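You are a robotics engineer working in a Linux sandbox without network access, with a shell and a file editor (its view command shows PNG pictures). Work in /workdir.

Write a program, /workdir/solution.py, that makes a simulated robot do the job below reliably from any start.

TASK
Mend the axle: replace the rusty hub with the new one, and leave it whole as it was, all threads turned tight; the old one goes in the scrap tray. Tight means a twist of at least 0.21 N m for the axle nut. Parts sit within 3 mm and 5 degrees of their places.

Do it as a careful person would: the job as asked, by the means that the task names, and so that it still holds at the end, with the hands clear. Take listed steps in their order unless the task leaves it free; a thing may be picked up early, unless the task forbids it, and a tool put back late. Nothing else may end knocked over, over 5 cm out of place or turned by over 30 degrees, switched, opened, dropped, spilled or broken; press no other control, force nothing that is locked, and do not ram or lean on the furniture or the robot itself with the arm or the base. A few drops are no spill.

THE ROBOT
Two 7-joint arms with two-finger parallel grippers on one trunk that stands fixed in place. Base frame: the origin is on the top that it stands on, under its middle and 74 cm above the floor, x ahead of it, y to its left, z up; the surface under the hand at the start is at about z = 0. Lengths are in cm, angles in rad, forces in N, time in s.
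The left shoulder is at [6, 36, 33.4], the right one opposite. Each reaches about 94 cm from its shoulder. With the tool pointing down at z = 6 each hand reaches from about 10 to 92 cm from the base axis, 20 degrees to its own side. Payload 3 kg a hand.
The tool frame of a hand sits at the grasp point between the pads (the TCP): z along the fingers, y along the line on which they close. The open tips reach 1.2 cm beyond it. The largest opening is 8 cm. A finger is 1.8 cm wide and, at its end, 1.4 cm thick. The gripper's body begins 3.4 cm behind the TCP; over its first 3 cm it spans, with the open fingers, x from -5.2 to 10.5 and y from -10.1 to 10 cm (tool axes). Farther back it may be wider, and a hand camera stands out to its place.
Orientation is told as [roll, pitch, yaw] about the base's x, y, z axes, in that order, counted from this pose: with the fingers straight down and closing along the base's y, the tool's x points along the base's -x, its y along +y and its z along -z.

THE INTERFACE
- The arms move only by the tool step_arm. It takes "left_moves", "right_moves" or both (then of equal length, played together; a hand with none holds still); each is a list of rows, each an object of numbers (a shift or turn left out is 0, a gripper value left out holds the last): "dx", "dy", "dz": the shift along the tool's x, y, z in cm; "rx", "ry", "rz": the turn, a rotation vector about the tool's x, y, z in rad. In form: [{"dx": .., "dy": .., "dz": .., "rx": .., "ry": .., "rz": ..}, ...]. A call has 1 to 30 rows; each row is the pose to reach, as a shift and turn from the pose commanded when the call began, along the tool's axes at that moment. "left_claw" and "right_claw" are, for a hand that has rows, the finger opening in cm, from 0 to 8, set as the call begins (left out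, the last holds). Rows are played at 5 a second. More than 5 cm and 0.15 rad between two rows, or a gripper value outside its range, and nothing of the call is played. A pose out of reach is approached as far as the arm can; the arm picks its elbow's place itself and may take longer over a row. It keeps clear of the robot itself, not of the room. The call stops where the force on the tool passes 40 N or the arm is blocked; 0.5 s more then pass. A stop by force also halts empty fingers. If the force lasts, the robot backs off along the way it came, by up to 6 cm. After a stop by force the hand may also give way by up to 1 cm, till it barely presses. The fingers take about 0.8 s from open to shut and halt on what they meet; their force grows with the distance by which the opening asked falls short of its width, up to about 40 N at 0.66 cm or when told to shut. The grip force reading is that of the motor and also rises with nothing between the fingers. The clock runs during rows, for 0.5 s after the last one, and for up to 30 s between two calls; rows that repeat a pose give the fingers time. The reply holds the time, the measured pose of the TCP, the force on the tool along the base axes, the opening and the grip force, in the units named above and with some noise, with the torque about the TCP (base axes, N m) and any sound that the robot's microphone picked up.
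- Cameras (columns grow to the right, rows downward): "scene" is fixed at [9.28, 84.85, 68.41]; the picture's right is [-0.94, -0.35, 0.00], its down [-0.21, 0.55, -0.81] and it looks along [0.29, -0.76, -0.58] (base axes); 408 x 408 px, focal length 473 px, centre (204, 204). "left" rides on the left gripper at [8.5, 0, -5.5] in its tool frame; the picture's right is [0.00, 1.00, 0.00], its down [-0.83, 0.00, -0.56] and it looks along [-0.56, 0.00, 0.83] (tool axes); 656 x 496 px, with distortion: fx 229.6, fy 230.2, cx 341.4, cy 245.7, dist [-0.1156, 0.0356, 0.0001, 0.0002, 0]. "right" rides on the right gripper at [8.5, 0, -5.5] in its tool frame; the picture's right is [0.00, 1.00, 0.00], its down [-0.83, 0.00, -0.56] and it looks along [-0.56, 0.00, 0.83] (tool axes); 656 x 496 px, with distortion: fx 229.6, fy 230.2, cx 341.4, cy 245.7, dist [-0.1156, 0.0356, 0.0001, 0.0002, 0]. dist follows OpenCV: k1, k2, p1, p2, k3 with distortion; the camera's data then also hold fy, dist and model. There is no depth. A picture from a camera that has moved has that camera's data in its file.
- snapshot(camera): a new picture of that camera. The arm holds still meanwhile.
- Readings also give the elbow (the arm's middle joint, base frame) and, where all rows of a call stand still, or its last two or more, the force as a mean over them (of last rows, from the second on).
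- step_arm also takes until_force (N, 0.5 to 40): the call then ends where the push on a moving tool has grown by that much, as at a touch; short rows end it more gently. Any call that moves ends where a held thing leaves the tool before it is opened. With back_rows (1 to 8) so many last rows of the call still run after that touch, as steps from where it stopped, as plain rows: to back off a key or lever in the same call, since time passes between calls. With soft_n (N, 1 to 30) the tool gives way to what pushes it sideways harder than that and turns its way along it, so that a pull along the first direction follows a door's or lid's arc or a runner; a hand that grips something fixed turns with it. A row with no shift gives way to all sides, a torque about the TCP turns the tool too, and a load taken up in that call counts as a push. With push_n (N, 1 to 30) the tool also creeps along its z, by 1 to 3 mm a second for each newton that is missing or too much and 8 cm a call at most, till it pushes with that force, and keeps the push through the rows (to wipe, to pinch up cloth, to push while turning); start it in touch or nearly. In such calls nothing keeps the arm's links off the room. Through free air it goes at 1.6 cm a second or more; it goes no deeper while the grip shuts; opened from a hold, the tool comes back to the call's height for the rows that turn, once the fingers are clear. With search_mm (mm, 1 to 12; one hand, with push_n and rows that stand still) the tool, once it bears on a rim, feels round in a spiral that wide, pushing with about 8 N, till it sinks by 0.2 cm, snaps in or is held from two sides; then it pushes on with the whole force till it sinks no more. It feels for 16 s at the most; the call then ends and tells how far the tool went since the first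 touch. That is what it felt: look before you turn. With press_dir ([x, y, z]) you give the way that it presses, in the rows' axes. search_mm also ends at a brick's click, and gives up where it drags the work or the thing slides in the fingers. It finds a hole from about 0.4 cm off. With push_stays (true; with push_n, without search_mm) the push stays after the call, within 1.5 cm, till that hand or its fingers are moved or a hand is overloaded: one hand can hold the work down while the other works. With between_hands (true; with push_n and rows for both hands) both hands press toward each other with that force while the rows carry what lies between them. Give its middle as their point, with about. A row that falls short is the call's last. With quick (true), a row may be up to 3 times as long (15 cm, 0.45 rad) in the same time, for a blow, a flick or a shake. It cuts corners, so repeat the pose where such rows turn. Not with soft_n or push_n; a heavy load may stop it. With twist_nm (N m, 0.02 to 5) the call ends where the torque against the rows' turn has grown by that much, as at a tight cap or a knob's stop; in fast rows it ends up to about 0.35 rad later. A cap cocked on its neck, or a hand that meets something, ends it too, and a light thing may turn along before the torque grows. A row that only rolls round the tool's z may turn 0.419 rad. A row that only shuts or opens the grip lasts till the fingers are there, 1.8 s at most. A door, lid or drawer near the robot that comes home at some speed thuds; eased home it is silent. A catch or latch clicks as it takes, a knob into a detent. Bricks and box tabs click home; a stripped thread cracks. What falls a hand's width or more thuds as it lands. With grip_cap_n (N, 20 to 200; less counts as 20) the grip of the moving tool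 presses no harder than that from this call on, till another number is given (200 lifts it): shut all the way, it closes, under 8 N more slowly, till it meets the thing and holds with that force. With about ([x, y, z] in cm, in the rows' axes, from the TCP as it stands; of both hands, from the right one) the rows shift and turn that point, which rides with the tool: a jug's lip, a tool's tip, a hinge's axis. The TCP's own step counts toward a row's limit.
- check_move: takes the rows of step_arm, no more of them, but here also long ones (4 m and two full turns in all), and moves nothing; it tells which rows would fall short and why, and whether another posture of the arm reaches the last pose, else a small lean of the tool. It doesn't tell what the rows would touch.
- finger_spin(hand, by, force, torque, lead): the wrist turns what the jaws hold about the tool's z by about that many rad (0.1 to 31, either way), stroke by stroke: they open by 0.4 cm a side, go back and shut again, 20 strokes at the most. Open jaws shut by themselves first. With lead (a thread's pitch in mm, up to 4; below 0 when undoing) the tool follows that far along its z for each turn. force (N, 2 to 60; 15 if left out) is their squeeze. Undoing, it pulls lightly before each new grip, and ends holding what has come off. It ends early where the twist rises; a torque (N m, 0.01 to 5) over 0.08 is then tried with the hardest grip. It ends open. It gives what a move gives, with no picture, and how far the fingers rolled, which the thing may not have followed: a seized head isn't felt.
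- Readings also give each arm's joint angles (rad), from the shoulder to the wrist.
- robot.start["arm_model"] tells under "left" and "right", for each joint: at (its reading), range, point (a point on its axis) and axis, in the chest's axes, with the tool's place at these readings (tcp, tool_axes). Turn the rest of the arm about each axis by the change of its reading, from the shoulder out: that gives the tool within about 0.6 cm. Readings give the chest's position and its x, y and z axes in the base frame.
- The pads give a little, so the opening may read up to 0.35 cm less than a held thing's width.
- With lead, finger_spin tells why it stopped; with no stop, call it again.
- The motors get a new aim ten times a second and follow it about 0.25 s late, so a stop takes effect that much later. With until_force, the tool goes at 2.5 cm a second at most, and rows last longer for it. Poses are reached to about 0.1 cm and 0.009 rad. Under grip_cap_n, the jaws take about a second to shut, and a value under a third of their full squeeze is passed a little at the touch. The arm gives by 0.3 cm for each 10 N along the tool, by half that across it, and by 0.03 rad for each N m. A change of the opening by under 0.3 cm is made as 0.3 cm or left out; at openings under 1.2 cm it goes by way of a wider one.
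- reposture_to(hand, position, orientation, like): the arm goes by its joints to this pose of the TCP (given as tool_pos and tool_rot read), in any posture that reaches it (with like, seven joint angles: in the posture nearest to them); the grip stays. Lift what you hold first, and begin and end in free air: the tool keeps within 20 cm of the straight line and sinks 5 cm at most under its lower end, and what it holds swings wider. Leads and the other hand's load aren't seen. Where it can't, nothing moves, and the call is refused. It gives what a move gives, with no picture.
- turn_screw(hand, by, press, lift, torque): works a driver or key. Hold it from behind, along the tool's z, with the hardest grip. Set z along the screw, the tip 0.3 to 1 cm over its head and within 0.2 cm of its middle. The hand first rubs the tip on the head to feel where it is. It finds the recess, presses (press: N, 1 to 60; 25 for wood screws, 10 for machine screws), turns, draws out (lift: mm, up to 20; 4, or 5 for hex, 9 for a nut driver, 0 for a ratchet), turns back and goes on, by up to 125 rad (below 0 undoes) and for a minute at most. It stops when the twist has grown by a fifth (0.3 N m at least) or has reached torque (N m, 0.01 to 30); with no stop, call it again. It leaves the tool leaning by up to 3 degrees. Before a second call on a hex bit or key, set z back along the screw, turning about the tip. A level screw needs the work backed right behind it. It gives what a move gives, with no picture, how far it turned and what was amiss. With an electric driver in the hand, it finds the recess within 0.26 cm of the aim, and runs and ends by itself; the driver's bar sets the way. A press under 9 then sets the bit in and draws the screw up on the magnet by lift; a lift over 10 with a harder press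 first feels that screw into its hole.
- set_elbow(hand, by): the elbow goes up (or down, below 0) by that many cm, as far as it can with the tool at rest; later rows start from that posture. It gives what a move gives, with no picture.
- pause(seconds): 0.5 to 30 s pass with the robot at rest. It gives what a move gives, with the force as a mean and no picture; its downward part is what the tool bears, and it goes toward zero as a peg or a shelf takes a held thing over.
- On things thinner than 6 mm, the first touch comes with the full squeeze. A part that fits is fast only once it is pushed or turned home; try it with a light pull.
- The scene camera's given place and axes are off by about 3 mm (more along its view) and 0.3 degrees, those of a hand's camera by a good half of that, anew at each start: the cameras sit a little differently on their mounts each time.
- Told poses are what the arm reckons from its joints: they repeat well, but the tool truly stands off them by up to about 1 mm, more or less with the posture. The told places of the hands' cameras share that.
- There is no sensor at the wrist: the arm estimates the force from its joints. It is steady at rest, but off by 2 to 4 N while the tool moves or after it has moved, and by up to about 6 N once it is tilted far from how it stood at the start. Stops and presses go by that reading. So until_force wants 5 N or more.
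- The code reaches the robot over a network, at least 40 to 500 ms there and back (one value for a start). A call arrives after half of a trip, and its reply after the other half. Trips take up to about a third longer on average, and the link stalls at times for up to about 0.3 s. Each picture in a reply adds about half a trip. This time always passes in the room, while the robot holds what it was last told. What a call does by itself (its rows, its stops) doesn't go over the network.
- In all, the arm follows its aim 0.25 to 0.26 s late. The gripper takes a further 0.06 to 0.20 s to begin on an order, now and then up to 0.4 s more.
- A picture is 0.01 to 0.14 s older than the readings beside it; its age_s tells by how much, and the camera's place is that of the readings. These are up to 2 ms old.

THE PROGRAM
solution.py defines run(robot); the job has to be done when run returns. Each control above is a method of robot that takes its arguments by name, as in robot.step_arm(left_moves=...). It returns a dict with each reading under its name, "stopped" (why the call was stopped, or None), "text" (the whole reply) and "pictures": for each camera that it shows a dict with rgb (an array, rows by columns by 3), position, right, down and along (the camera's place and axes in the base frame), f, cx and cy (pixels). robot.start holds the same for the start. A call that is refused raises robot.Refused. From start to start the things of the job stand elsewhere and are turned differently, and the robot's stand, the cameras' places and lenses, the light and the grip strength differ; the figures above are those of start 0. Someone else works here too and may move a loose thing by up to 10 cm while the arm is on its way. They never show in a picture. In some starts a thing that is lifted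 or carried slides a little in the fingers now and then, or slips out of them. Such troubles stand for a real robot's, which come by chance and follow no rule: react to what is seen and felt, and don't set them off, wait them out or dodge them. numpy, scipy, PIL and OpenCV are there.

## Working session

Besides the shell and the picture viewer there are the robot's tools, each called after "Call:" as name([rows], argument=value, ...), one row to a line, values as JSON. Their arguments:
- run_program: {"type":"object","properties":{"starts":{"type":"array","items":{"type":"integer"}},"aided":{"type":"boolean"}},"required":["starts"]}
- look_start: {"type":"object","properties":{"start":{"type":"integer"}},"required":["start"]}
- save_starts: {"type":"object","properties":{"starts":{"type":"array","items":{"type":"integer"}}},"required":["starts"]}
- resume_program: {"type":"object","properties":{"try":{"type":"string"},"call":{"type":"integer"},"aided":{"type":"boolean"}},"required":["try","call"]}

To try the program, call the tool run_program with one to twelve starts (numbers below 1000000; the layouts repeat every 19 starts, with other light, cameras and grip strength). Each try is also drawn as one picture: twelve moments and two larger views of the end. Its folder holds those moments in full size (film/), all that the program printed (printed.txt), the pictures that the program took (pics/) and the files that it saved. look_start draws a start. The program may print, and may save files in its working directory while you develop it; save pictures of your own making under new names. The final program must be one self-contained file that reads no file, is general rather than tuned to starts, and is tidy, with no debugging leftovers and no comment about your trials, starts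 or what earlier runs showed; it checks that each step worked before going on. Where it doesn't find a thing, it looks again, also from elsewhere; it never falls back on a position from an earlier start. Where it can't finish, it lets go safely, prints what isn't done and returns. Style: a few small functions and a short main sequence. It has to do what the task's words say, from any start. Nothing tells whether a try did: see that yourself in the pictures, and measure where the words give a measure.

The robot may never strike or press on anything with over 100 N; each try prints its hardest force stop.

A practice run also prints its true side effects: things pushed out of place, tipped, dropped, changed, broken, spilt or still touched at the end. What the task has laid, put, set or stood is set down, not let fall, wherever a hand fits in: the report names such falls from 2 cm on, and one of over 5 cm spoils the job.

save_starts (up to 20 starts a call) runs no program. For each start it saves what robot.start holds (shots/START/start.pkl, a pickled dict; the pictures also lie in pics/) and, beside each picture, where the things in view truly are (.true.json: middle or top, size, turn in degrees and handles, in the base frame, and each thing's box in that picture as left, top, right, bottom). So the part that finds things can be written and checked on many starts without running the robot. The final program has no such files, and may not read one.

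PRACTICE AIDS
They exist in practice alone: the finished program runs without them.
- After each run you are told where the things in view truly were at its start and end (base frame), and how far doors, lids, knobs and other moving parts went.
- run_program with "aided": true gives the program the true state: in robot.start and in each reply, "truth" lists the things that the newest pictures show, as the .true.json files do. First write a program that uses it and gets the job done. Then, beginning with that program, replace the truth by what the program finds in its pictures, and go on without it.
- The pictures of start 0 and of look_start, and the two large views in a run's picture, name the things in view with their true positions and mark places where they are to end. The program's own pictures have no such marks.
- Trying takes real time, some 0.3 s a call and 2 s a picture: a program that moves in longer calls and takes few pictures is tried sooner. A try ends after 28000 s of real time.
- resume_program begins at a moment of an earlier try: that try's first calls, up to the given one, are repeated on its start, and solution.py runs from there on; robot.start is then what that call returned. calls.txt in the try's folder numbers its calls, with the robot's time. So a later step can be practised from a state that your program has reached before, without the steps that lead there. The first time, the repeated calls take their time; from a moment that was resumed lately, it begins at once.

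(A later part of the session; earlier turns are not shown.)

View /tmp/m.png

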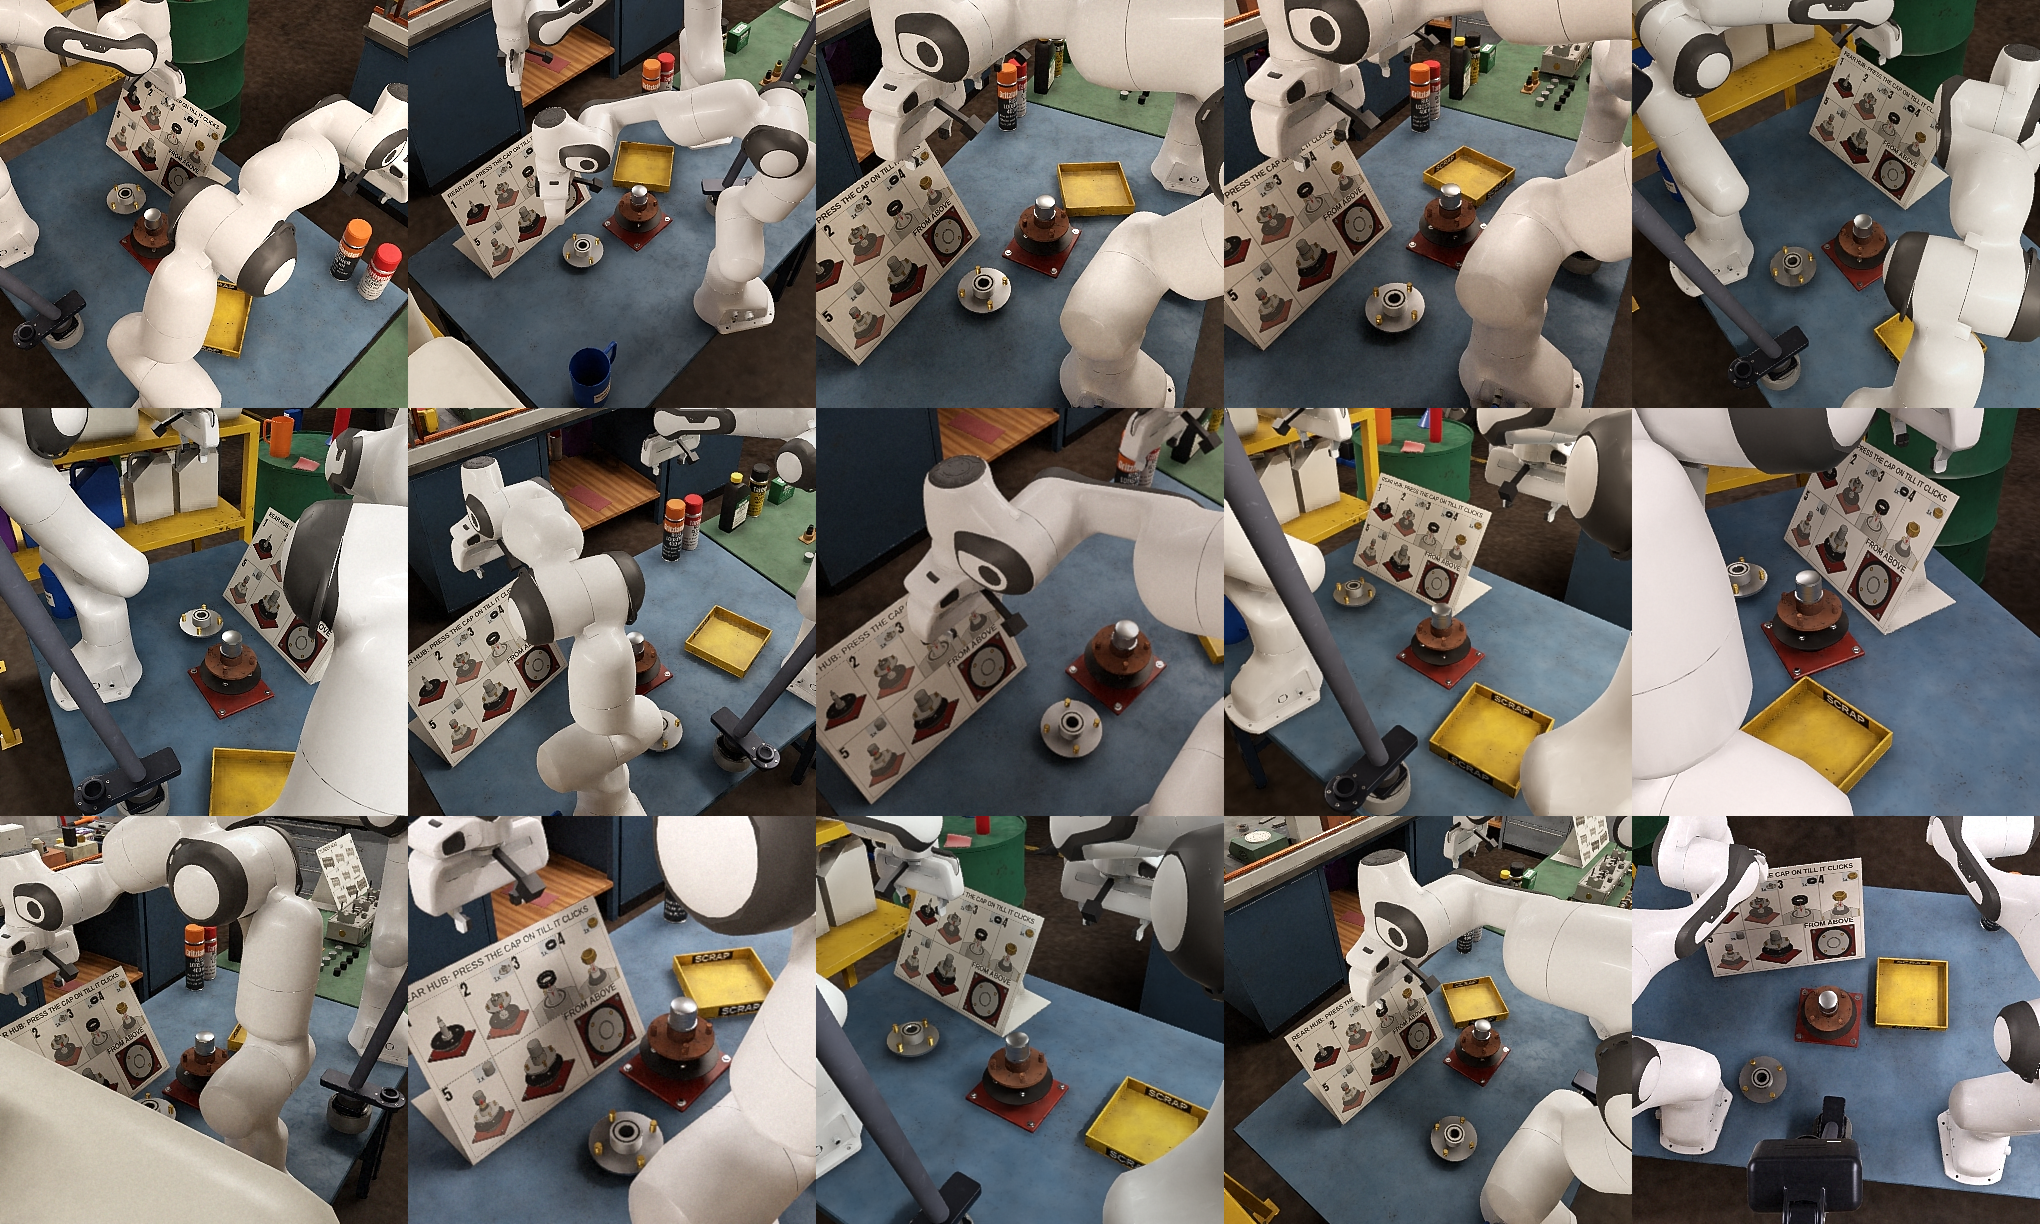

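```bash
mkdir -p /workdir/dev; cd /workdir; cat > dev/base.py <<'EOF'
import numpy as np, pickle, cv2
from scipy.spatial.transform import Rotation as Rot
DOWN = np.diag([-1.0, 1.0, -1.0])
def frame(yaw, pitch=0.0, roll=0.0):
    return Rot.from_euler("xyz", [roll, pitch, yaw]).as_matrix() @ DOWN
class Arm:
    def __init__(s, robot, side):
        s.robot, s.side, s.last = robot, side, robot.start
        s.n = 0
    def get(s, k): return s.last[f"{s.side}_{k}"]
    @property
    def pos(s): return np.array(s.get("tool_pos"))
    @property
    def R(s):
        r = s.get("tool_rot"); return frame(r[2], r[1], r[0])
    def show(s, tag):
        r = s.last
        print(f"{tag:10s} t={r['time']:.1f}", s.get("tool_pos"), s.get("tool_rot"), "F", s.get("wrist_force"), "T", s.get("ft_torque"), "op", s.get("opening"), s.get("gripper_force"), "q7", s.get("joint angles")[6], r["stopped"], list(r.get("pictures", {})))
        ex = [l for l in r["text"].split("\n") if not l.startswith(("left_", "right_", "time", "chest"))]
        if ex: print("      ", ex)
    def rows(s, rows, claw=None, tag="rows", **kw):
        a = {f"{s.side}_moves": rows}
        if claw is not None: a[f"{s.side}_claw"] = claw
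        s.last = s.robot.step_arm(**a, **kw); s.show(tag); return s.last
    def go(s, p, R=None, claw=None, step=4.0, hold=0, tag="go", **kw):
        R0 = s.R; R = R0 if R is None else R
        d = R0.T @ (np.array(p, float) - s.pos); w = Rot.from_matrix(R0.T @ R).as_rotvec()
        n = int(max(1, np.ceil(np.linalg.norm(d) / step), np.ceil(np.linalg.norm(w) / 0.14)))
        n = min(n, 30 - hold)
        rows = [dict(zip(("dx", "dy", "dz", "rx", "ry", "rz"), map(float, np.r_[d, w] * min(1, (i + 1) / n)))) for i in range(n + hold)]
        return s.rows(rows, claw, tag, **kw)
    def grip(s, w, **kw): return s.rows([{}], w, "grip", **kw)
    def snap(s, name, cam=None):
        cam = cam or s.side
        r = s.robot.snapshot(camera=cam)
        p = r["pictures"][cam]
        pickle.dump(dict(pic=p, truth=r.get("truth"), pos=r.get(f"{s.side}_tool_pos"), rot=r.get(f"{s.side}_tool_rot")), open(name + ".pkl", "wb"))
        cv2.imwrite(name + ".png", p["rgb"][..., ::-1])
        s.truth = r.get("truth")
        if s.truth:
            print("   truth:", [(t["name"], t.get("centre", t.get("top")), t["size"], t["yaw"], t.get("tilt")) for t in (s.truth["things"] if isinstance(s.truth, dict) else s.truth) if "leaflet" not in t["name"] and "can" not in t["name"]])
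        return p
EOF
cat > dev/e1.py <<'EOF'
def run(robot):
    L = Arm(robot, "left"); Rr = Arm(robot, "right")
    print(robot.start["truth"])
    Rr.go([40, -36, 42], frame(0))
    L.last = Rr.last
    L.go([35, 25, 36], frame(0)); L.snap("a0")
    L.go([35, 14, 22], frame(0)); L.go([35, 14, 22], frame(0)); L.snap("a1")
    L.go([35, 14, 14.2], frame(0), step=2); L.snap("a2")
    L.grip(0); L.snap("a3")
    L.go([35, 14, 15.5], frame(0), step=0.15); 
    L.go([35, 14, 22], frame(0), step=1); L.snap("a4")
    L.go([22, 22, 22], frame(0)); 
    L.go([22, 22, 4], frame(0)); 
    L.go([22, 22, 2], frame(0), step=0.3, until_force=6); 
    L.grip(7); L.snap("a5")
    L.go([22, 22, 22], frame(0)); 
    L.go([35, 14, 22], frame(0)); L.snap("a6")
    L.go([35, 14, 17], frame(0)); L.snap("a7")
    L.go([38, 14, 17], frame(0)); L.snap("a8")
EOF
cat dev/base.py dev/e1.py > solution.py
```

```text
(no output)
```

Call:
run_program(starts=[0], aided=true)

```text
start 0: the program ran to its end; ended at 36 s after 25 calls; force stops 0; side effects: none; picture: runs/003_start0/film.png
truly, at the start (base frame, cm): new hub middle [38.3, 37.5, 2.6], turned 101.0 degrees; dust cap middle [35.0, 14.0, 13.7], turned -90.0 degrees; rusty hub middle [35.0, 14.0, 8.8], turned -90.0 degrees; scrap tray top [26.4, -10.0, 0.4], turned -105.0 degrees; wheel hub leaflet middle [62.7, 27.0, 13.3], turned -88.0 degrees
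truly, at the end (base frame, cm): new hub middle [38.3, 37.5, 2.6], turned 101.0 degrees; thrust spacer middle [35.0, 14.0, 11.9], turned -90.0 degrees; axle nut middle [35.0, 14.0, 13.0], turned -90.0 degrees; dust cap middle [34.2, 30.0, 2.3], turned 70.0 degrees; rusty hub middle [35.0, 14.0, 8.8], turned -90.0 degrees; scrap tray top [26.4, -10.0, 0.4], turned -105.0 degrees; wheel hub leaflet middle [62.7, 27.0, 13.3], turned -88.0 degrees; scrap tray middle [26.4, -10.0, 1.8], turned -105.0 degrees; rust loosener can middle [68.0, -29.0, 11.0], turned -110.0 degrees; brake cleaner can middle [69.0, -38.0, 9.8], turned -78.0 degrees
.8], [12.2, 12.2, 5.2], -90.0, 0), ('scrap tray', [26.4, -10.0, 0.4], [17.6, 17.6], -105.0, None), ('scrap tray', [26.4, -10.0, 1.8], [19.0, 19.0, 3.5], -105.0, 0)]
go         t=29.6 [23.9, 20.79, 21.4] [0.012, 0.012, 0.003] F [-0.4, -0.4, 0.0] T [0.04, 0.04, 0.1] op 6.99 0.1 q7 -0.18 None []
       ['left hand out of reach, approached as far as the arm can: row 1 (row 1: joint 2, 4 at its end (1 is at the shoulder); short by 2.4 cm and 0.017 rad)', "left joints allow a turn about the tool's z of: [3.491, -2.094]"]
go         t=31.2 [35.02, 13.95, 22.02] [-0.002, 0.003, -0.002] F [-2.1, 2.3, 0.7] T [-0.26, -0.12, 0.01] op 6.99 0.0 q7 -0.173 None []
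       ["left joints allow a turn about the tool's z of: [4.189, -0.175]"]
   truth: [('new hub', [38.3, 37.5, 2.6], [12.2, 12.2, 5.2], 101.0, 0), ('thrust spacer', [35.0, 14.0, 11.9], [3.6, 3.6, 0.9], -90.0, 0), ('axle nut', [35.0, 14.0, 13.0], [3.0, 3.5, 1.4], -90.0, 0), ('dust cap', [34.2, 30.0, 2.3], [4.7, 4.7, 4.4], 70.0, 90), ('rusty hub', [35.0, 14.0, 8.8], [12.2, 12.2, 5.2], -90.0, 0), ('scrap tray', [26.4, -10.0, 0.4], [17.6, 17.6], -105.0, None), ('scrap tray', [26.4, -10.0, 1.8], [19.0, 19.0, 3.5], -105.0, 0)]
go         t=33.2 [34.95, 14.07, 16.92] [-0.005, 0.002, 0.0] F [-1.0, 0.2, 1.9] T [0.04, -0.11, -0.02] op 6.99 0.0 q7 -0.208 None []
       ["left joints allow a turn about the tool's z of: [4.014, 0.0]"]
   truth: [('new hub', [38.3, 37.5, 2.6], [12.2, 12.2, 5.2], 101.0, 0), ('thrust spacer', [35.0, 14.0, 11.9], [3.6, 3.6, 0.9], -90.0, 0), ('axle nut', [35.0, 14.0, 13.0], [3.0, 3.5, 1.4], -90.0, 0), ('dust cap', [34.2, 30.0, 2.3], [4.7, 4.7, 4.4], 70.0, 90), ('rusty hub', [35.0, 14.0, 8.8], [12.2, 12.2, 5.2], -90.0, 0), ('scrap tray', [26.4, -10.0, 0.4], [17.6, 17.6], -105.0, None), ('scrap tray', [26.4, -10.0, 1.8], [19.0, 19.0, 3.5], -105.0, 0)]
go         t=35.0 [38.04, 13.96, 17.0] [0.004, 0.002, 0.0] F [-1.2, 0.8, 0.3] T [-0.04, -0.18, -0.01] op 6.99 0.1 q7 -0.241 None []
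       ["left joints allow a turn about the tool's z of: [4.014, -0.524]"]
   truth: [('new hub', [38.3, 37.5, 2.6], [12.2, 12.2, 5.2], 101.0, 0), ('thrust spacer', [35.0, 14.0, 11.9], [3.6, 3.6, 0.9], -90.0, 0), ('axle nut', [35.0, 14.0, 13.0], [3.0, 3.5, 1.4], -90.0, 0), ('dust cap', [34.2, 30.0, 2.3], [4.7, 4.7, 4.4], 70.0, 90), ('rusty hub', [35.0, 14.0, 8.8], [12.2, 12.2, 5.2], -90.0, 0), ('scrap tray', [26.4, -10.0, 0.4], [17.6, 17.6], -105.0, None), ('scrap tray', [26.4, -10.0, 1.8], [19.0, 19.0, 3.5], -105.0, 0)]
```

```bash
cd /workdir; ls -R runs/003_start0 | head -60; grep -v truth: runs/003_start0/printed.txt | cut -c1-260 | tail -n +2; cat runs/003_start0/calls.txt | cut -c1-150
```

```text
runs/003_start0:
a0.pkl
a0.png
a1.pkl
a1.png
a2.pkl
a2.png
a3.pkl
a3.png
a4.pkl
a4.png
a5.pkl
a5.png
a6.pkl
a6.png
a7.pkl
a7.png
a8.pkl
a8.png
calls.txt
film
film.png
pics
printed.txt
solution.py

runs/003_start0/film:
00_0s.png
01_6s.png
02_6s.png
03_12s.png
04_18s.png
05_18s.png
06_24s.png
07_24s.png
08_30s.png
09_35s.png
10_35s.png
11_36s.png

runs/003_start0/pics:
000_left.json
000_left.png
000_right.json
000_right.png
000_scene.json
000_scene.png
004_left.json
004_left.png
007_left.json
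007_left.png
010_left.json
010_left.png
012_left.json
012_left.png
016_left.json
016_left.png
022_left.json
022_left.png
026_left.json
go         t=3.5 [40.09, -35.99, 41.97] [0.0, 0.0, 0.0] F [1.2, 0.6, 1.2] T [0.11, 0.23, -0.01] op 8.0 0.0 q7 0.188 None []
       ["right joints allow a turn about the tool's z of: [3.142, -4.712]"]
go         t=5.8 [34.93, 25.0, 36.0] [0.004, -0.001, 0.0] F [0.6, 1.6, -0.1] T [-0.09, 0.13, 0.04] op 8.0 0.0 q7 0.12 None []
       ["left joints allow a turn about the tool's z of: [5.061, -2.443]"]
go         t=8.5 [35.06, 13.9, 22.07] [-0.003, 0.0, 0.0] F [0.3, -0.1, 1.1] T [-0.03, 0.08, 0.07] op 8.0 0.1 q7 0.34 None []
       ["left joints allow a turn about the tool's z of: [5.061, -2.094]"]
go         t=9.6 [35.0, 14.07, 21.93] [-0.005, 0.0, 0.0] F [0.1, -0.7, 1.6] T [0.08, 0.02, 0.01] op 8.0 0.0 q7 0.335 None []
       ["left joints allow a turn about the tool's z of: [5.061, -2.094]"]
go         t=12.1 [35.01, 14.01, 14.26] [0.005, 0.005, 0.0] F [-0.8, 0.7, 2.0] T [-0.06, -0.11, 0.05] op 8.0 0.0 q7 0.429 None []
       ["left joints allow a turn about the tool's z of: [4.189, -2.094]"]
grip       t=14.8 [35.0, 13.99, 14.29] [0.005, 0.005, 0.0] F [-1.2, 0.4, 2.1] T [-0.04, -0.14, 0.06] op 4.67 40.4 q7 0.429 None []
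       ["left joints allow a turn about the tool's z of: [4.189, -2.094]"]
go         t=18.3 [34.96, 14.02, 15.46] [0.0, -0.007, 0.0] F [0.3, 0.8, -1.5] T [-0.04, 0.03, 0.15] op 4.67 40.3 q7 0.4 None []
       ["left joints allow a turn about the tool's z of: [4.363, -2.094]", 'heard: pop']
go         t=20.7 [34.96, 14.0, 22.02] [-0.003, 0.0, -0.002] F [-0.5, 0.9, -1.2] T [-0.04, -0.01, -0.01] op 4.69 40.0 q7 0.328 None []
       ["left joints allow a turn about the tool's z of: [5.061, -2.094]"]
go         t=23.8 [23.82, 20.91, 22.11] [0.003, 0.007, 0.003] F [-0.2, 0.9, 0.5] T [-0.05, 0.02, 0.05] op 4.69 40.3 q7 -0.176 None []
       ['left hand out of reach, approached as far as the arm can: row 4 (row 4: joint 2, 4 at its end (1 is at the shoulder); short by 2.1 cm and 0.0 rad)', "left joints allow a turn about the tool's z of: [3.491, -2.094]"]
go         t=24.9 [23.86, 20.86, 21.85] [0.003, 0.007, 0.003] F [0.4, 0.6, 0.5] T [-0.05, 0.07, 0.09] op 4.69 40.1 q7 -0.178 None []
       ['left hand out of reach, approached as far as the arm can: row 1 (row 1: joint 2, 4 at its end (1 is at the shoulder); short by 3.4 cm and 0.0 rad)', "left joints allow a turn about the tool's z of: [3.491, -2.094]"]
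go         t=26.3 [23.93, 20.67, 21.3] [0.012, 0.012, 0.003] F [-1.1, 0.4, 1.7] T [0.0, -0.05, 0.07] op 4.69 40.0 q7 -0.178 None []
       ['left hand out of reach, approached as far as the arm can: row 2 (row 2: joint 2, 4 at its end (1 is at the shoulder); short by 0.8 cm and 0.0 rad)', "left joints allow a turn about the tool's z of: [3.316, -2.269]"]
grip       t=27.8 [23.93, 20.68, 21.3] [0.012, 0.012, 0.003] F [-1.1, 0.4, 2.1] T [0.0, -0.06, 0.06] op 6.99 0.1 q7 -0.178 None []
       ["left joints allow a turn about the tool's z of: [3.316, -2.269]", 'heard: thud']
go         t=29.6 [23.9, 20.79, 21.4] [0.012, 0.012, 0.003] F [-0.4, -0.4, 0.0] T [0.04, 0.04, 0.1] op 6.99 0.1 q7 -0.18 None []
       ['left hand out of reach, approached as far as the arm can: row 1 (row 1: joint 2, 4 at its end (1 is at the shoulder); short by 2.4 cm and 0.017 rad)', "left joints allow a turn about the tool's z of: [3.491, -2.094]"]
go         t=31.2 [35.02, 13.95, 22.02] [-0.002, 0.003, -0.002] F [-2.1, 2.3, 0.7] T [-0.26, -0.12, 0.01] op 6.99 0.0 q7 -0.173 None []
       ["left joints allow a turn about the tool's z of: [4.189, -0.175]"]
go         t=33.2 [34.95, 14.07, 16.92] [-0.005, 0.002, 0.0] F [-1.0, 0.2, 1.9] T [0.04, -0.11, -0.02] op 6.99 0.0 q7 -0.208 None []
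       ["left joints allow a turn about the tool's z of: [4.014, 0.0]"]
go         t=35.0 [38.04, 13.96, 17.0] [0.004, 0.002, 0.0] F [-1.2, 0.8, 0.3] T [-0.04, -0.18, -0.01] op 6.99 0.1 q7 -0.241 None []
       ["left joints allow a turn about the tool's z of: [4.014, -0.524]"]
1 3.5 s step_arm
2 5.8 s step_arm
3 6.1 s snapshot
4 8.5 s step_arm
5 9.6 s step_arm
6 10.1 s snapshot
7 12.1 s step_arm
8 12.5 s snapshot
9 14.8 s step_arm
10 15.3 s snapshot
11 18.3 s step_arm
12 20.7 s step_arm
13 21.1 s snapshot
14 23.8 s step_arm
15 24.9 s step_arm
16 26.3 s step_arm
17 27.8 s step_arm
18 28.2 s snapshot
19 29.6 s step_arm
20 31.2 s step_arm
21 31.7 s snapshot
22 33.2 s step_arm
23 33.6 s snapshot
24 35.0 s step_arm
25 35.4 s snapshot
```

View /workdir/runs/003_start0/film.png

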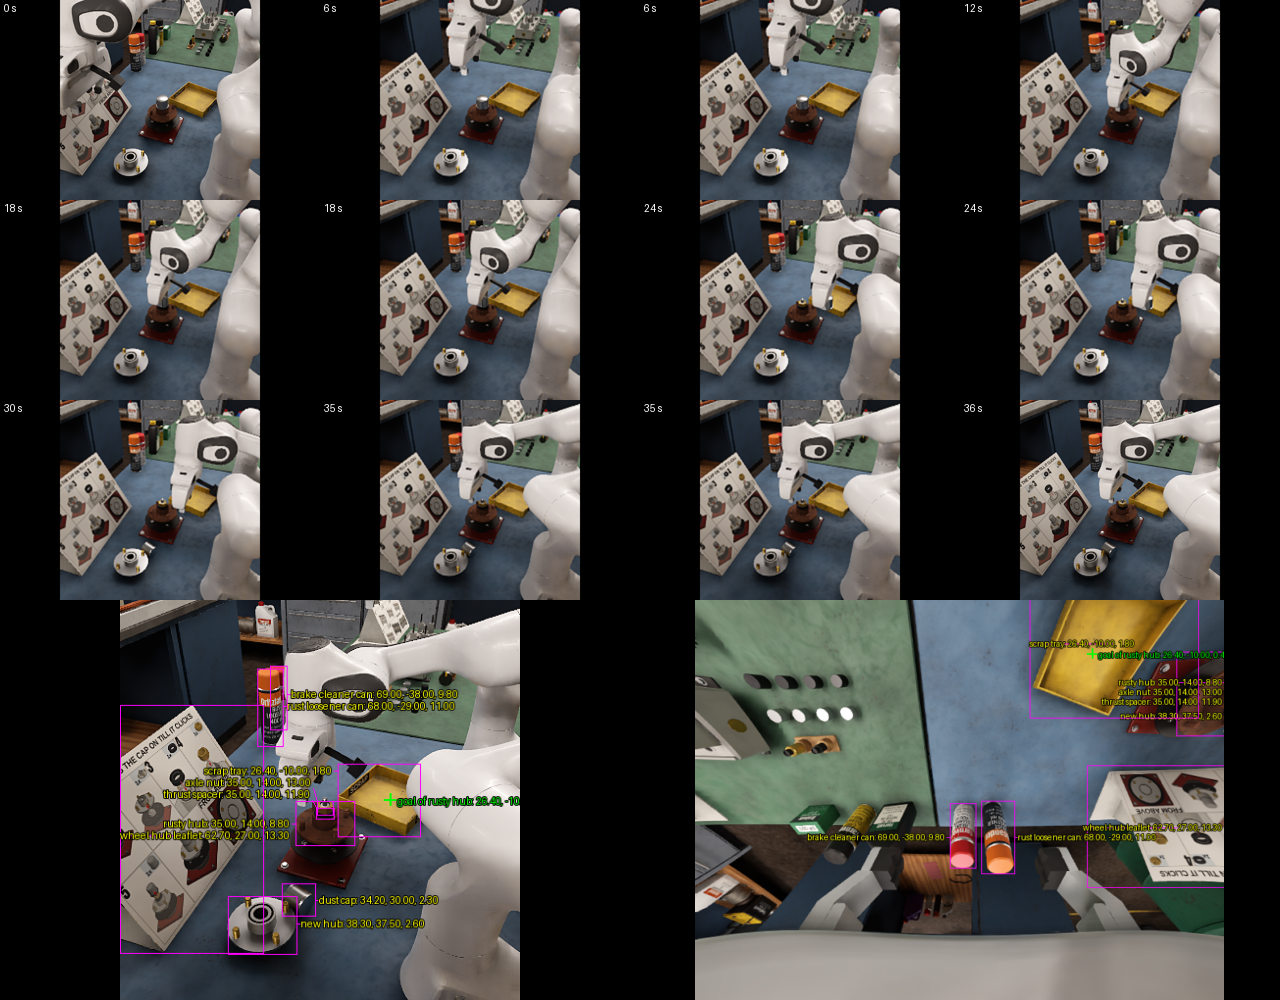

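```bash
cd /workdir; cat > dev/mont.py <<'EOF'
import sys, cv2, numpy as np
# usage: mont.py out cols scale x0,y0,x1,y1 files...
out, cols, sc, box = sys.argv[1], int(sys.argv[2]), float(sys.argv[3]), list(map(int, sys.argv[4].split(',')))
ims = []
for f in sys.argv[5:]:
    im = cv2.imread(f)[box[1]:box[3], box[0]:box[2]]
    im = cv2.resize(im, None, fx=sc, fy=sc, interpolation=cv2.INTER_CUBIC if sc > 1 else cv2.INTER_AREA)
    cv2.putText(im, '/'.join(f.split('/')[-3:])[-28:], (3, 14), 0, 0.45, (0, 255, 0), 1)
    ims.append(im)
while len(ims) % cols: ims.append(np.zeros_like(ims[0]))
cv2.imwrite(out, np.vstack([np.hstack(ims[i:i + cols]) for i in range(0, len(ims), cols)]))
EOF
cd runs/003_start0; python3 ../../dev/mont.py /tmp/m.png 3 1.4 150,60,540,440 a1.png a2.png a4.png a6.png a7.png a8.png
```

```text
(no output)
```

View /tmp/m.png

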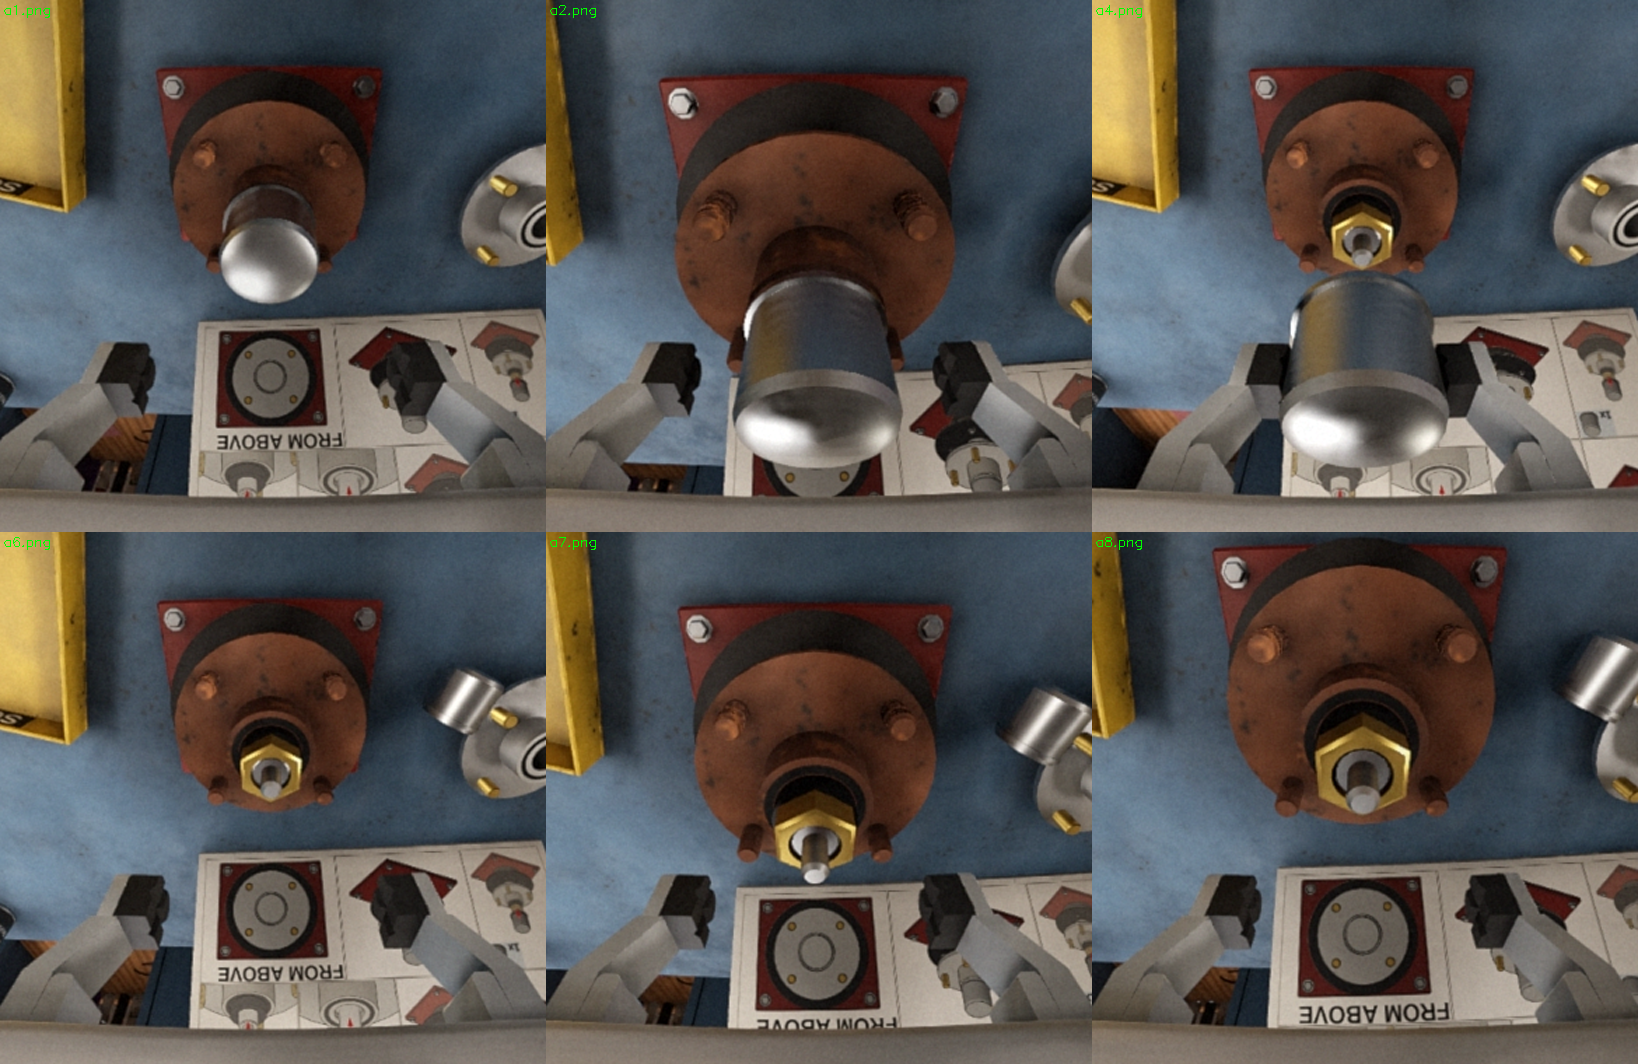

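```bash
cd /workdir; sed -i 's/if not l.startswith(("left_", "right_", "time", "chest"))\]/if not l.startswith(("left_", "right_", "time", "chest", "left joints", "right joints"))]/' dev/base.py
python3 - <<'EOF'
import re
s=open('/workdir/dev/base.py').read()
s=s.replace('''if "leaflet" not in t["name"] and "can" not in t["name"]])''','''if any(k in t["name"] for k in WATCH)])''').replace('t["size"], ','')
s=s.replace('DOWN = np','WATCH = ("nut", "spacer", "cap", "hub")\nDOWN = np',1).replace('k in t["name"] for k in WATCH)','k in t["name"] for k in WATCH) and "leaf" not in t["name"]')
open('/workdir/dev/base.py','w').write(s)
EOF
cat > dev/e2.py <<'EOF'
def chk(robot, A, poses):
    R0=A.R; rows=[]
    for p,R in poses:
        rows.append(dict(zip(("dx", "dy", "dz", "rx", "ry", "rz"), map(float, np.r_[R0.T@(np.array(p)-A.pos), Rot.from_matrix(R0.T@R).as_rotvec()]))))
    r=robot.check_move(**{A.side+"_moves":rows})
    print("CHECK",[p for p,R in poses],{k:v for k,v in r.items() if not k.startswith(("left_","right_","chest","text"))}, [l for l in r["text"].split("\n") if not l.startswith(("left_", "right_", "time", "chest"))])
def run(robot):
    L = Arm(robot, "left")
    chk(robot,L,[([50,-5,22],frame(0)),([50,-5,2],frame(0))])
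    chk(robot,L,[([26.6,41.8,20],frame(0)),([26.6,41.8,4],frame(0))])
    L.go([48, -4, 22], frame(0)); 
    L.go([48, -4, 4], frame(0)); 
    L.go([48, -4, 2], frame(0), step=0.3, until_force=6); 
    L.grip(7); L.snap("b0")
    L.go([48, -4, 22], frame(0)); 
    L.go([35, 14, 22], frame(0), claw=4.5); 
    L.go([35, 14, 13.6], frame(0),step=1); L.go([35, 14, 13.6], frame(0)); L.snap("b1")
    L.last=robot.finger_spin(hand="left", by=-6.28, force=30, lead=-1.5); L.show("spin"); print({k:v for k,v in L.last.items() if not k.startswith(("left_","right_","chest","text"))}); L.snap("b2")
    L.last=robot.finger_spin(hand="left", by=-6.28, force=30, lead=-1.5); L.show("spin"); L.snap("b3")
EOF
cat dev/base.py dev/e2.py > solution.py
```

```text
(no output)
```

Call:
resume_program(try="003_start0", call=12, aided=true)

```text
start 0: the program ran to its end; ended at 120 s after 16 calls; force stops 0; side effects: none; picture: runs/004_start0/film.png
truly, at the start (base frame, cm): new hub middle [38.3, 37.5, 2.6], turned 101.0 degrees; dust cap middle [35.0, 14.0, 13.7], turned -90.0 degrees; rusty hub middle [35.0, 14.0, 8.8], turned -90.0 degrees; scrap tray top [26.4, -10.0, 0.4], turned -105.0 degrees; wheel hub leaflet middle [62.7, 27.0, 13.3], turned -88.0 degrees
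truly, at the end (base frame, cm): new hub middle [38.3, 37.5, 2.6], turned 101.0 degrees; thrust spacer middle [35.0, 14.0, 11.9], turned -90.0 degrees; axle nut middle [35.0, 14.0, 13.3], turned -90.0 degrees; dust cap middle [48.0, -3.9, 2.2], turned -90.0 degrees; rusty hub middle [35.0, 14.0, 8.8], turned -90.0 degrees; scrap tray top [26.4, -10.0, 0.4], turned -105.0 degrees; scrap tray middle [26.4, -10.0, 1.8], turned -105.0 degrees; wheel hub leaflet middle [62.7, 27.0, 13.3], turned -88.0 degrees; rust loosener can middle [68.0, -29.0, 11.0], turned -110.0 degrees; brake cleaner can middle [69.0, -38.0, 9.8], turned -78.0 degrees
-0.16, 0.13, -0.01] op 4.5 0.1 q7 0.426 None []
   truth: [('new hub', [38.3, 37.5, 2.6], 101.0, 0), ('thrust spacer', [35.0, 14.0, 11.9], -90.0, 0), ('axle nut', [35.0, 14.0, 13.0], -90.0, 0), ('dust cap', [48.0, -3.9, 2.2], -90.0, 0), ('rusty hub', [35.0, 14.0, 8.8], -90.0, 0)]
spin       t=83.1 [35.01, 13.99, 13.7] [0.005, 0.011, -0.003] F [-0.4, 0.3, -0.9] T [0.0, 0.03, 0.04] op 4.58 0.1 q7 0.482 None []
       ['fingers rolled: -6.283', 'strokes: 5']
{'stopped': None, 'time': 83.1, 'fingers rolled': -6.283, 'strokes': 5, 'truth': [{'name': 'new hub', 'centre': [38.3, 37.5, 2.6], 'size': [12.2, 12.2, 5.2], 'yaw': 101.0, 'tilt': 0, 'foot_top_z': [0.0, 5.2]}, {'name': 'thrust spacer', 'centre': [35.0, 14.0, 11.9], 'size': [3.6, 3.6, 0.9], 'yaw': -90.0, 'tilt': 0, 'foot_top_z': [11.4, 12.3]}, {'name': 'axle nut', 'centre': [35.0, 14.0, 13.1], 'size': [3.0, 3.5, 1.4], 'yaw': -90.0, 'tilt': 0, 'foot_top_z': [12.4, 13.8]}, {'name': 'dust cap', 'centre': [48.0, -3.9, 2.2], 'size': [4.7, 4.7, 4.4], 'yaw': -90.0, 'tilt': 0, 'foot_top_z': [0.0, 4.5]}, {'name': 'rusty hub', 'centre': [35.0, 14.0, 8.8], 'size': [12.2, 12.2, 5.2], 'yaw': -90.0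, 'tilt': 0, 'foot_top_z': [6.2, 11.4]}, {'name': 'scrap tray', 'top': [26.4, -10.0, 0.4], 'size': [17.6, 17.6], 'yaw': -105.0}, {'name': 'scrap tray', 'centre': [26.4, -10.0, 1.8], 'size': [19.0, 19.0, 3.5], 'yaw': -105.0, 'tilt': 0, 'foot_top_z': [0.0, 3.5]}, {'name': 'wheel hub leaflet', 'centre': [62.7, 27.0, 13.3], 'size': [42.0, 19.3, 26.5], 'yaw': -88.0, 'tilt': 0, 'foot_top_z': [0.0, 26.5]}, {'name': 'rust loosener can', 'centre': [68.0, -29.0, 11.0], 'size': [6.6, 6.6, 22.0], 'yaw': -110.0, 'tilt': 0, 'foot_top_z': [0.0, 22.0]}, {'name': 'brake cleaner can', 'centre': [69.0, -38.0, 9.8], 'size': [6.6, 6.6, 19.6], 'yaw': -78.0, 'tilt': 0, 'foot_top_z': [0.0, 19.6]}], 'pictures': {}}
   truth: [('new hub', [38.3, 37.5, 2.6], 101.0, 0), ('thrust spacer', [35.0, 14.0, 11.9], -90.0, 0), ('axle nut', [35.0, 14.0, 13.1], -90.0, 0), ('dust cap', [48.0, -3.9, 2.2], -90.0, 0), ('rusty hub', [35.0, 14.0, 8.8], -90.0, 0)]
spin       t=118.9 [34.98, 13.99, 13.81] [-0.007, 0.017, 0.003] F [-0.7, 1.1, -0.3] T [-0.15, 0.0, 0.04] op 4.58 0.0 q7 0.456 None []
       ['fingers rolled: -6.283', 'strokes: 4']
   truth: [('new hub', [38.3, 37.5, 2.6], 101.0, 0), ('thrust spacer', [35.0, 14.0, 11.9], -90.0, 0), ('axle nut', [35.0, 14.0, 13.3], -90.0, 0), ('dust cap', [48.0, -3.9, 2.2], -90.0, 0), ('rusty hub', [35.0, 14.0, 8.8], -90.0, 0)]
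```

```bash
cd /workdir; grep -v "truth" runs/004_start0/printed.txt | cut -c1-600; cat > dev/e3.py <<'EOF'
def spin(robot, L, **kw):
    L.last=robot.finger_spin(hand=L.side, **kw); L.show("spin")
def run(robot):
    L = Arm(robot, "left")
    for i in range(4):
        spin(robot, L, by=-6.28, force=30, lead=-1.5); L.snap(f"c{i}")
        if L.get("opening")<3.3: break
    L.go(L.pos+[0,0,4],step=0.5); L.snap("c9")
EOF
cat dev/base.py dev/e3.py > solution.py; tail -3 runs/004_start0/calls.txt
```

```text
go         t=23.6 [48.14, -3.99, 21.87] [0.0, 0.003, 0.0] F [-0.5, 1.8, -1.0] T [-0.15, 0.04, 0.02] op 4.69 40.0 q7 0.983 None []
go         t=25.5 [47.98, -4.0, 4.0] [0.0, 0.002, 0.0] F [0.2, 0.8, 1.2] T [-0.07, 0.02, -0.03] op 4.69 40.4 q7 1.203 None []
go         t=27.7 [47.95, -3.92, 2.83] [0.0, 0.002, 0.0] F [-1.2, 0.9, 1.1] T [-0.04, -0.1, 0.04] op 4.69 39.9 q7 1.211 stopped in row 6 (left hand): the force on the tool changed by as much as was asked; the commanded pose now lies on the row's line, as far along as the tool got []
       ["stopped in row 6 (left hand): the force on the tool changed by as much as was asked; the commanded pose now lies on the row's line, as far along as the tool got"]
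grip       t=29.1 [47.96, -3.91, 2.82] [0.0, 0.002, 0.0] F [-0.9, 1.1, 0.6] T [-0.03, -0.09, 0.05] op 6.99 0.1 q7 1.211 None []
go         t=31.7 [47.88, -4.05, 21.97] [0.0, 0.002, 0.0] F [-0.3, 1.0, -0.8] T [-0.09, -0.03, 0.02] op 6.99 0.1 q7 0.984 None []
go         t=33.9 [35.03, 14.01, 21.96] [-0.002, -0.01, 0.0] F [0.4, -1.0, 2.1] T [0.16, 0.09, -0.04] op 4.5 0.1 q7 0.325 None []
go         t=36.6 [34.98, 14.03, 13.57] [0.0, 0.004, 0.0] F [0.7, 1.5, 2.3] T [-0.08, 0.11, 0.06] op 4.5 0.1 q7 0.426 None []
go         t=37.7 [34.99, 13.94, 13.67] [0.0, 0.002, 0.0] F [0.3, 2.2, 2.0] T [-0.16, 0.13, -0.01] op 4.5 0.1 q7 0.426 None []
spin       t=83.1 [35.01, 13.99, 13.7] [0.005, 0.011, -0.003] F [-0.4, 0.3, -0.9] T [0.0, 0.03, 0.04] op 4.58 0.1 q7 0.482 None []
       ['fingers rolled: -6.283', 'strokes: 5']
spin       t=118.9 [34.98, 13.99, 13.81] [-0.007, 0.017, 0.003] F [-0.7, 1.1, -0.3] T [-0.15, 0.0, 0.04] op 4.58 0.0 q7 0.456 None []
       ['fingers rolled: -6.283', 'strokes: 4']
26 83.6 s snapshot
27 118.9 s finger_spin
28 119.4 s snapshot
```

Call:
resume_program(try="004_start0", call=28, aided=true)

```text
start 0: the program ran to its end; ended at 268 s after 10 calls; force stops 0; side effects: none; picture: runs/005_start0/film.png
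truly, at the start (base frame, cm): new hub middle [38.3, 37.5, 2.6], turned 101.0 degrees; dust cap middle [35.0, 14.0, 13.7], turned -90.0 degrees; rusty hub middle [35.0, 14.0, 8.8], turned -90.0 degrees; scrap tray top [26.4, -10.0, 0.4], turned -105.0 degrees; wheel hub leaflet middle [62.7, 27.0, 13.3], turned -88.0 degrees
truly, at the end (base frame, cm): new hub middle [38.3, 37.5, 2.6], turned 101.0 degrees; thrust spacer middle [35.0, 14.0, 11.9], turned -90.0 degrees; axle nut middle [35.0, 14.0, 13.9], turned -89.0 degrees; dust cap middle [48.0, -3.9, 2.2], turned -90.0 degrees; rusty hub middle [35.0, 14.0, 8.8], turned -90.0 degrees; scrap tray top [26.4, -10.0, 0.4], turned -105.0 degrees; scrap tray middle [26.4, -10.0, 1.8], turned -105.0 degrees; wheel hub leaflet middle [62.7, 27.0, 13.3], turned -88.0 degrees; rust loosener can middle [68.0, -29.0, 11.0], turned -110.0 degrees; brake cleaner can middle [69.0, -38.0, 9.8], turned -78.0 degrees
spin       t=154.7 [35.0, 13.99, 13.93] [-0.016, 0.025, 0.01] F [-0.1, 1.0, -0.8] T [0.03, 0.05, 0.07] op 4.58 0.1 q7 0.454 None []
       ['fingers rolled: -6.283', 'strokes: 4']
   truth: [('new hub', [38.3, 37.5, 2.6], 101.0, 0), ('thrust spacer', [35.0, 14.0, 11.9], -90.0, 0), ('axle nut', [35.0, 14.0, 13.4], -89.0, 0), ('dust cap', [48.0, -3.9, 2.2], -90.0, 0), ('rusty hub', [35.0, 14.0, 8.8], -90.0, 0)]
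spin       t=191.5 [35.04, 14.01, 14.05] [-0.016, 0.021, 0.012] F [-0.6, 1.3, 0.2] T [-0.04, -0.12, 0.07] op 4.58 0.1 q7 0.452 None []
       ['fingers rolled: -6.283', 'strokes: 4']
   truth: [('new hub', [38.3, 37.5, 2.6], 101.0, 0), ('thrust spacer', [35.0, 14.0, 11.9], -90.0, 0), ('axle nut', [35.0, 14.0, 13.6], -89.0, 0), ('dust cap', [48.0, -3.9, 2.2], -90.0, 0), ('rusty hub', [35.0, 14.0, 8.8], -90.0, 0)]
spin       t=227.7 [35.01, 14.01, 14.23] [-0.014, 0.017, 0.014] F [0.0, 1.2, -0.3] T [-0.01, -0.07, -0.07] op 4.58 0.1 q7 0.461 None []
       ['fingers rolled: -6.283', 'strokes: 4']
   truth: [('new hub', [38.3, 37.5, 2.6], 101.0, 0), ('thrust spacer', [35.0, 14.0, 11.9], -90.0, 0), ('axle nut', [35.0, 14.0, 13.7], -89.0, 0), ('dust cap', [48.0, -3.9, 2.2], -90.0, 0), ('rusty hub', [35.0, 14.0, 8.8], -90.0, 0)]
spin       t=264.4 [35.01, 14.0, 14.34] [-0.014, 0.012, 0.023] F [-1.2, 0.4, 1.7] T [-0.07, -0.1, -0.06] op 4.58 0.1 q7 0.468 None []
       ['fingers rolled: -6.283', 'strokes: 4']
   truth: [('new hub', [38.3, 37.5, 2.6], 101.0, 0), ('thrust spacer', [35.0, 14.0, 11.9], -90.0, 0), ('axle nut', [35.0, 14.0, 13.9], -89.0, 0), ('dust cap', [48.0, -3.9, 2.2], -90.0, 0), ('rusty hub', [35.0, 14.0, 8.8], -90.0, 0)]
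go         t=267.7 [34.99, 13.97, 18.39] [-0.014, 0.012, 0.023] F [0.1, 2.4, -0.3] T [-0.15, -0.02, 0.05] op 4.58 0.2 q7 0.424 None []
   truth: [('new hub', [38.3, 37.5, 2.6], 101.0, 0), ('thrust spacer', [35.0, 14.0, 11.9], -90.0, 0), ('axle nut', [35.0, 14.0, 13.9], -89.0, 0), ('dust cap', [48.0, -3.9, 2.2], -90.0, 0), ('rusty hub', [35.0, 14.0, 8.8], -90.0, 0)]
```

```bash
cd /workdir; grep CHECK runs/004_start0/printed.txt | sed "s/'truth': \[.*\], 'pictures'/'pictures'/" | cut -c1-1200; cut -c1-250 runs/005_start0/printed.txt
```

```text
CHECK [[50, -5, 22], [50, -5, 2]] {'stopped': None, 'every row is in reach': '', 'pictures': {}} ['every row is in reach']
CHECK [[26.6, 41.8, 20], [26.6, 41.8, 4]] {'stopped': None, 'left hand would fall short': "row 1, 2 (row 1: the arm would meet the robot's body; short by 11.7 cm and 0.0 rad; another posture of the arm reaches the last pose)", 'pictures': {}} ["left hand would fall short: row 1, 2 (row 1: the arm would meet the robot's body; short by 11.7 cm and 0.0 rad; another posture of the arm reaches the last pose)"]
spin       t=154.7 [35.0, 13.99, 13.93] [-0.016, 0.025, 0.01] F [-0.1, 1.0, -0.8] T [0.03, 0.05, 0.07] op 4.58 0.1 q7 0.454 None []
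       ['fingers rolled: -6.283', 'strokes: 4']
   truth: [('new hub', [38.3, 37.5, 2.6], 101.0, 0), ('thrust spacer', [35.0, 14.0, 11.9], -90.0, 0), ('axle nut', [35.0, 14.0, 13.4], -89.0, 0), ('dust cap', [48.0, -3.9, 2.2], -90.0, 0), ('rusty hub', [35.0, 14.0, 8.8], -90.0, 0)]
spin       t=191.5 [35.04, 14.01, 14.05] [-0.016, 0.021, 0.012] F [-0.6, 1.3, 0.2] T [-0.04, -0.12, 0.07] op 4.58 0.1 q7 0.452 None []
       ['fingers rolled: -6.283', 'strokes: 4']
   truth: [('new hub', [38.3, 37.5, 2.6], 101.0, 0), ('thrust spacer', [35.0, 14.0, 11.9], -90.0, 0), ('axle nut', [35.0, 14.0, 13.6], -89.0, 0), ('dust cap', [48.0, -3.9, 2.2], -90.0, 0), ('rusty hub', [35.0, 14.0, 8.8], -90.0, 0)]
spin       t=227.7 [35.01, 14.01, 14.23] [-0.014, 0.017, 0.014] F [0.0, 1.2, -0.3] T [-0.01, -0.07, -0.07] op 4.58 0.1 q7 0.461 None []
       ['fingers rolled: -6.283', 'strokes: 4']
   truth: [('new hub', [38.3, 37.5, 2.6], 101.0, 0), ('thrust spacer', [35.0, 14.0, 11.9], -90.0, 0), ('axle nut', [35.0, 14.0, 13.7], -89.0, 0), ('dust cap', [48.0, -3.9, 2.2], -90.0, 0), ('rusty hub', [35.0, 14.0, 8.8], -90.0, 0)]
spin       t=264.4 [35.01, 14.0, 14.34] [-0.014, 0.012, 0.023] F [-1.2, 0.4, 1.7] T [-0.07, -0.1, -0.06] op 4.58 0.1 q7 0.468 None []
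       ['fingers rolled: -6.283', 'strokes: 4']
   truth: [('new hub', [38.3, 37.5, 2.6], 101.0, 0), ('thrust spacer', [35.0, 14.0, 11.9], -90.0, 0), ('axle nut', [35.0, 14.0, 13.9], -89.0, 0), ('dust cap', [48.0, -3.9, 2.2], -90.0, 0), ('rusty hub', [35.0, 14.0, 8.8], -90.0, 0)]
go         t=267.7 [34.99, 13.97, 18.39] [-0.014, 0.012, 0.023] F [0.1, 2.4, -0.3] T [-0.15, -0.02, 0.05] op 4.58 0.2 q7 0.424 None []
   truth: [('new hub', [38.3, 37.5, 2.6], 101.0, 0), ('thrust spacer', [35.0, 14.0, 11.9], -90.0, 0), ('axle nut', [35.0, 14.0, 13.9], -89.0, 0), ('dust cap', [48.0, -3.9, 2.2], -90.0, 0), ('rusty hub', [35.0, 14.0, 8.8], -90.0, 0)]
```

```bash
cd /workdir; ls . dev runs; tail -4 runs/005_start0/calls.txt; cat > dev/e4.py <<'EOF'
def spin(robot, L, **kw):
    L.last=robot.finger_spin(hand=L.side, **kw); L.show("spin")
def run(robot):
    L = Arm(robot, "left")
    L.go([35,14,14.5],frame(0)); L.go([35,14,14.5],frame(0))
    for i in range(4):
        spin(robot, L, by=-6.28, force=30, lead=-1.5); L.snap(f"c{i}")
        if L.get("opening")<3.7: break
    L.go(L.pos+[0,0,4],step=0.5); L.snap("c9")
EOF
cat dev/base.py dev/e4.py > solution.py
```

```text
.:
dev
pics
runs
shots
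solution.py
start0

dev:
base.py
e1.py
e2.py
e3.py
mont.py

runs:
003_start0
004_start0
005_start0
35 264.4 s finger_spin
36 264.9 s snapshot
37 267.7 s step_arm
38 268.1 s snapshot
```

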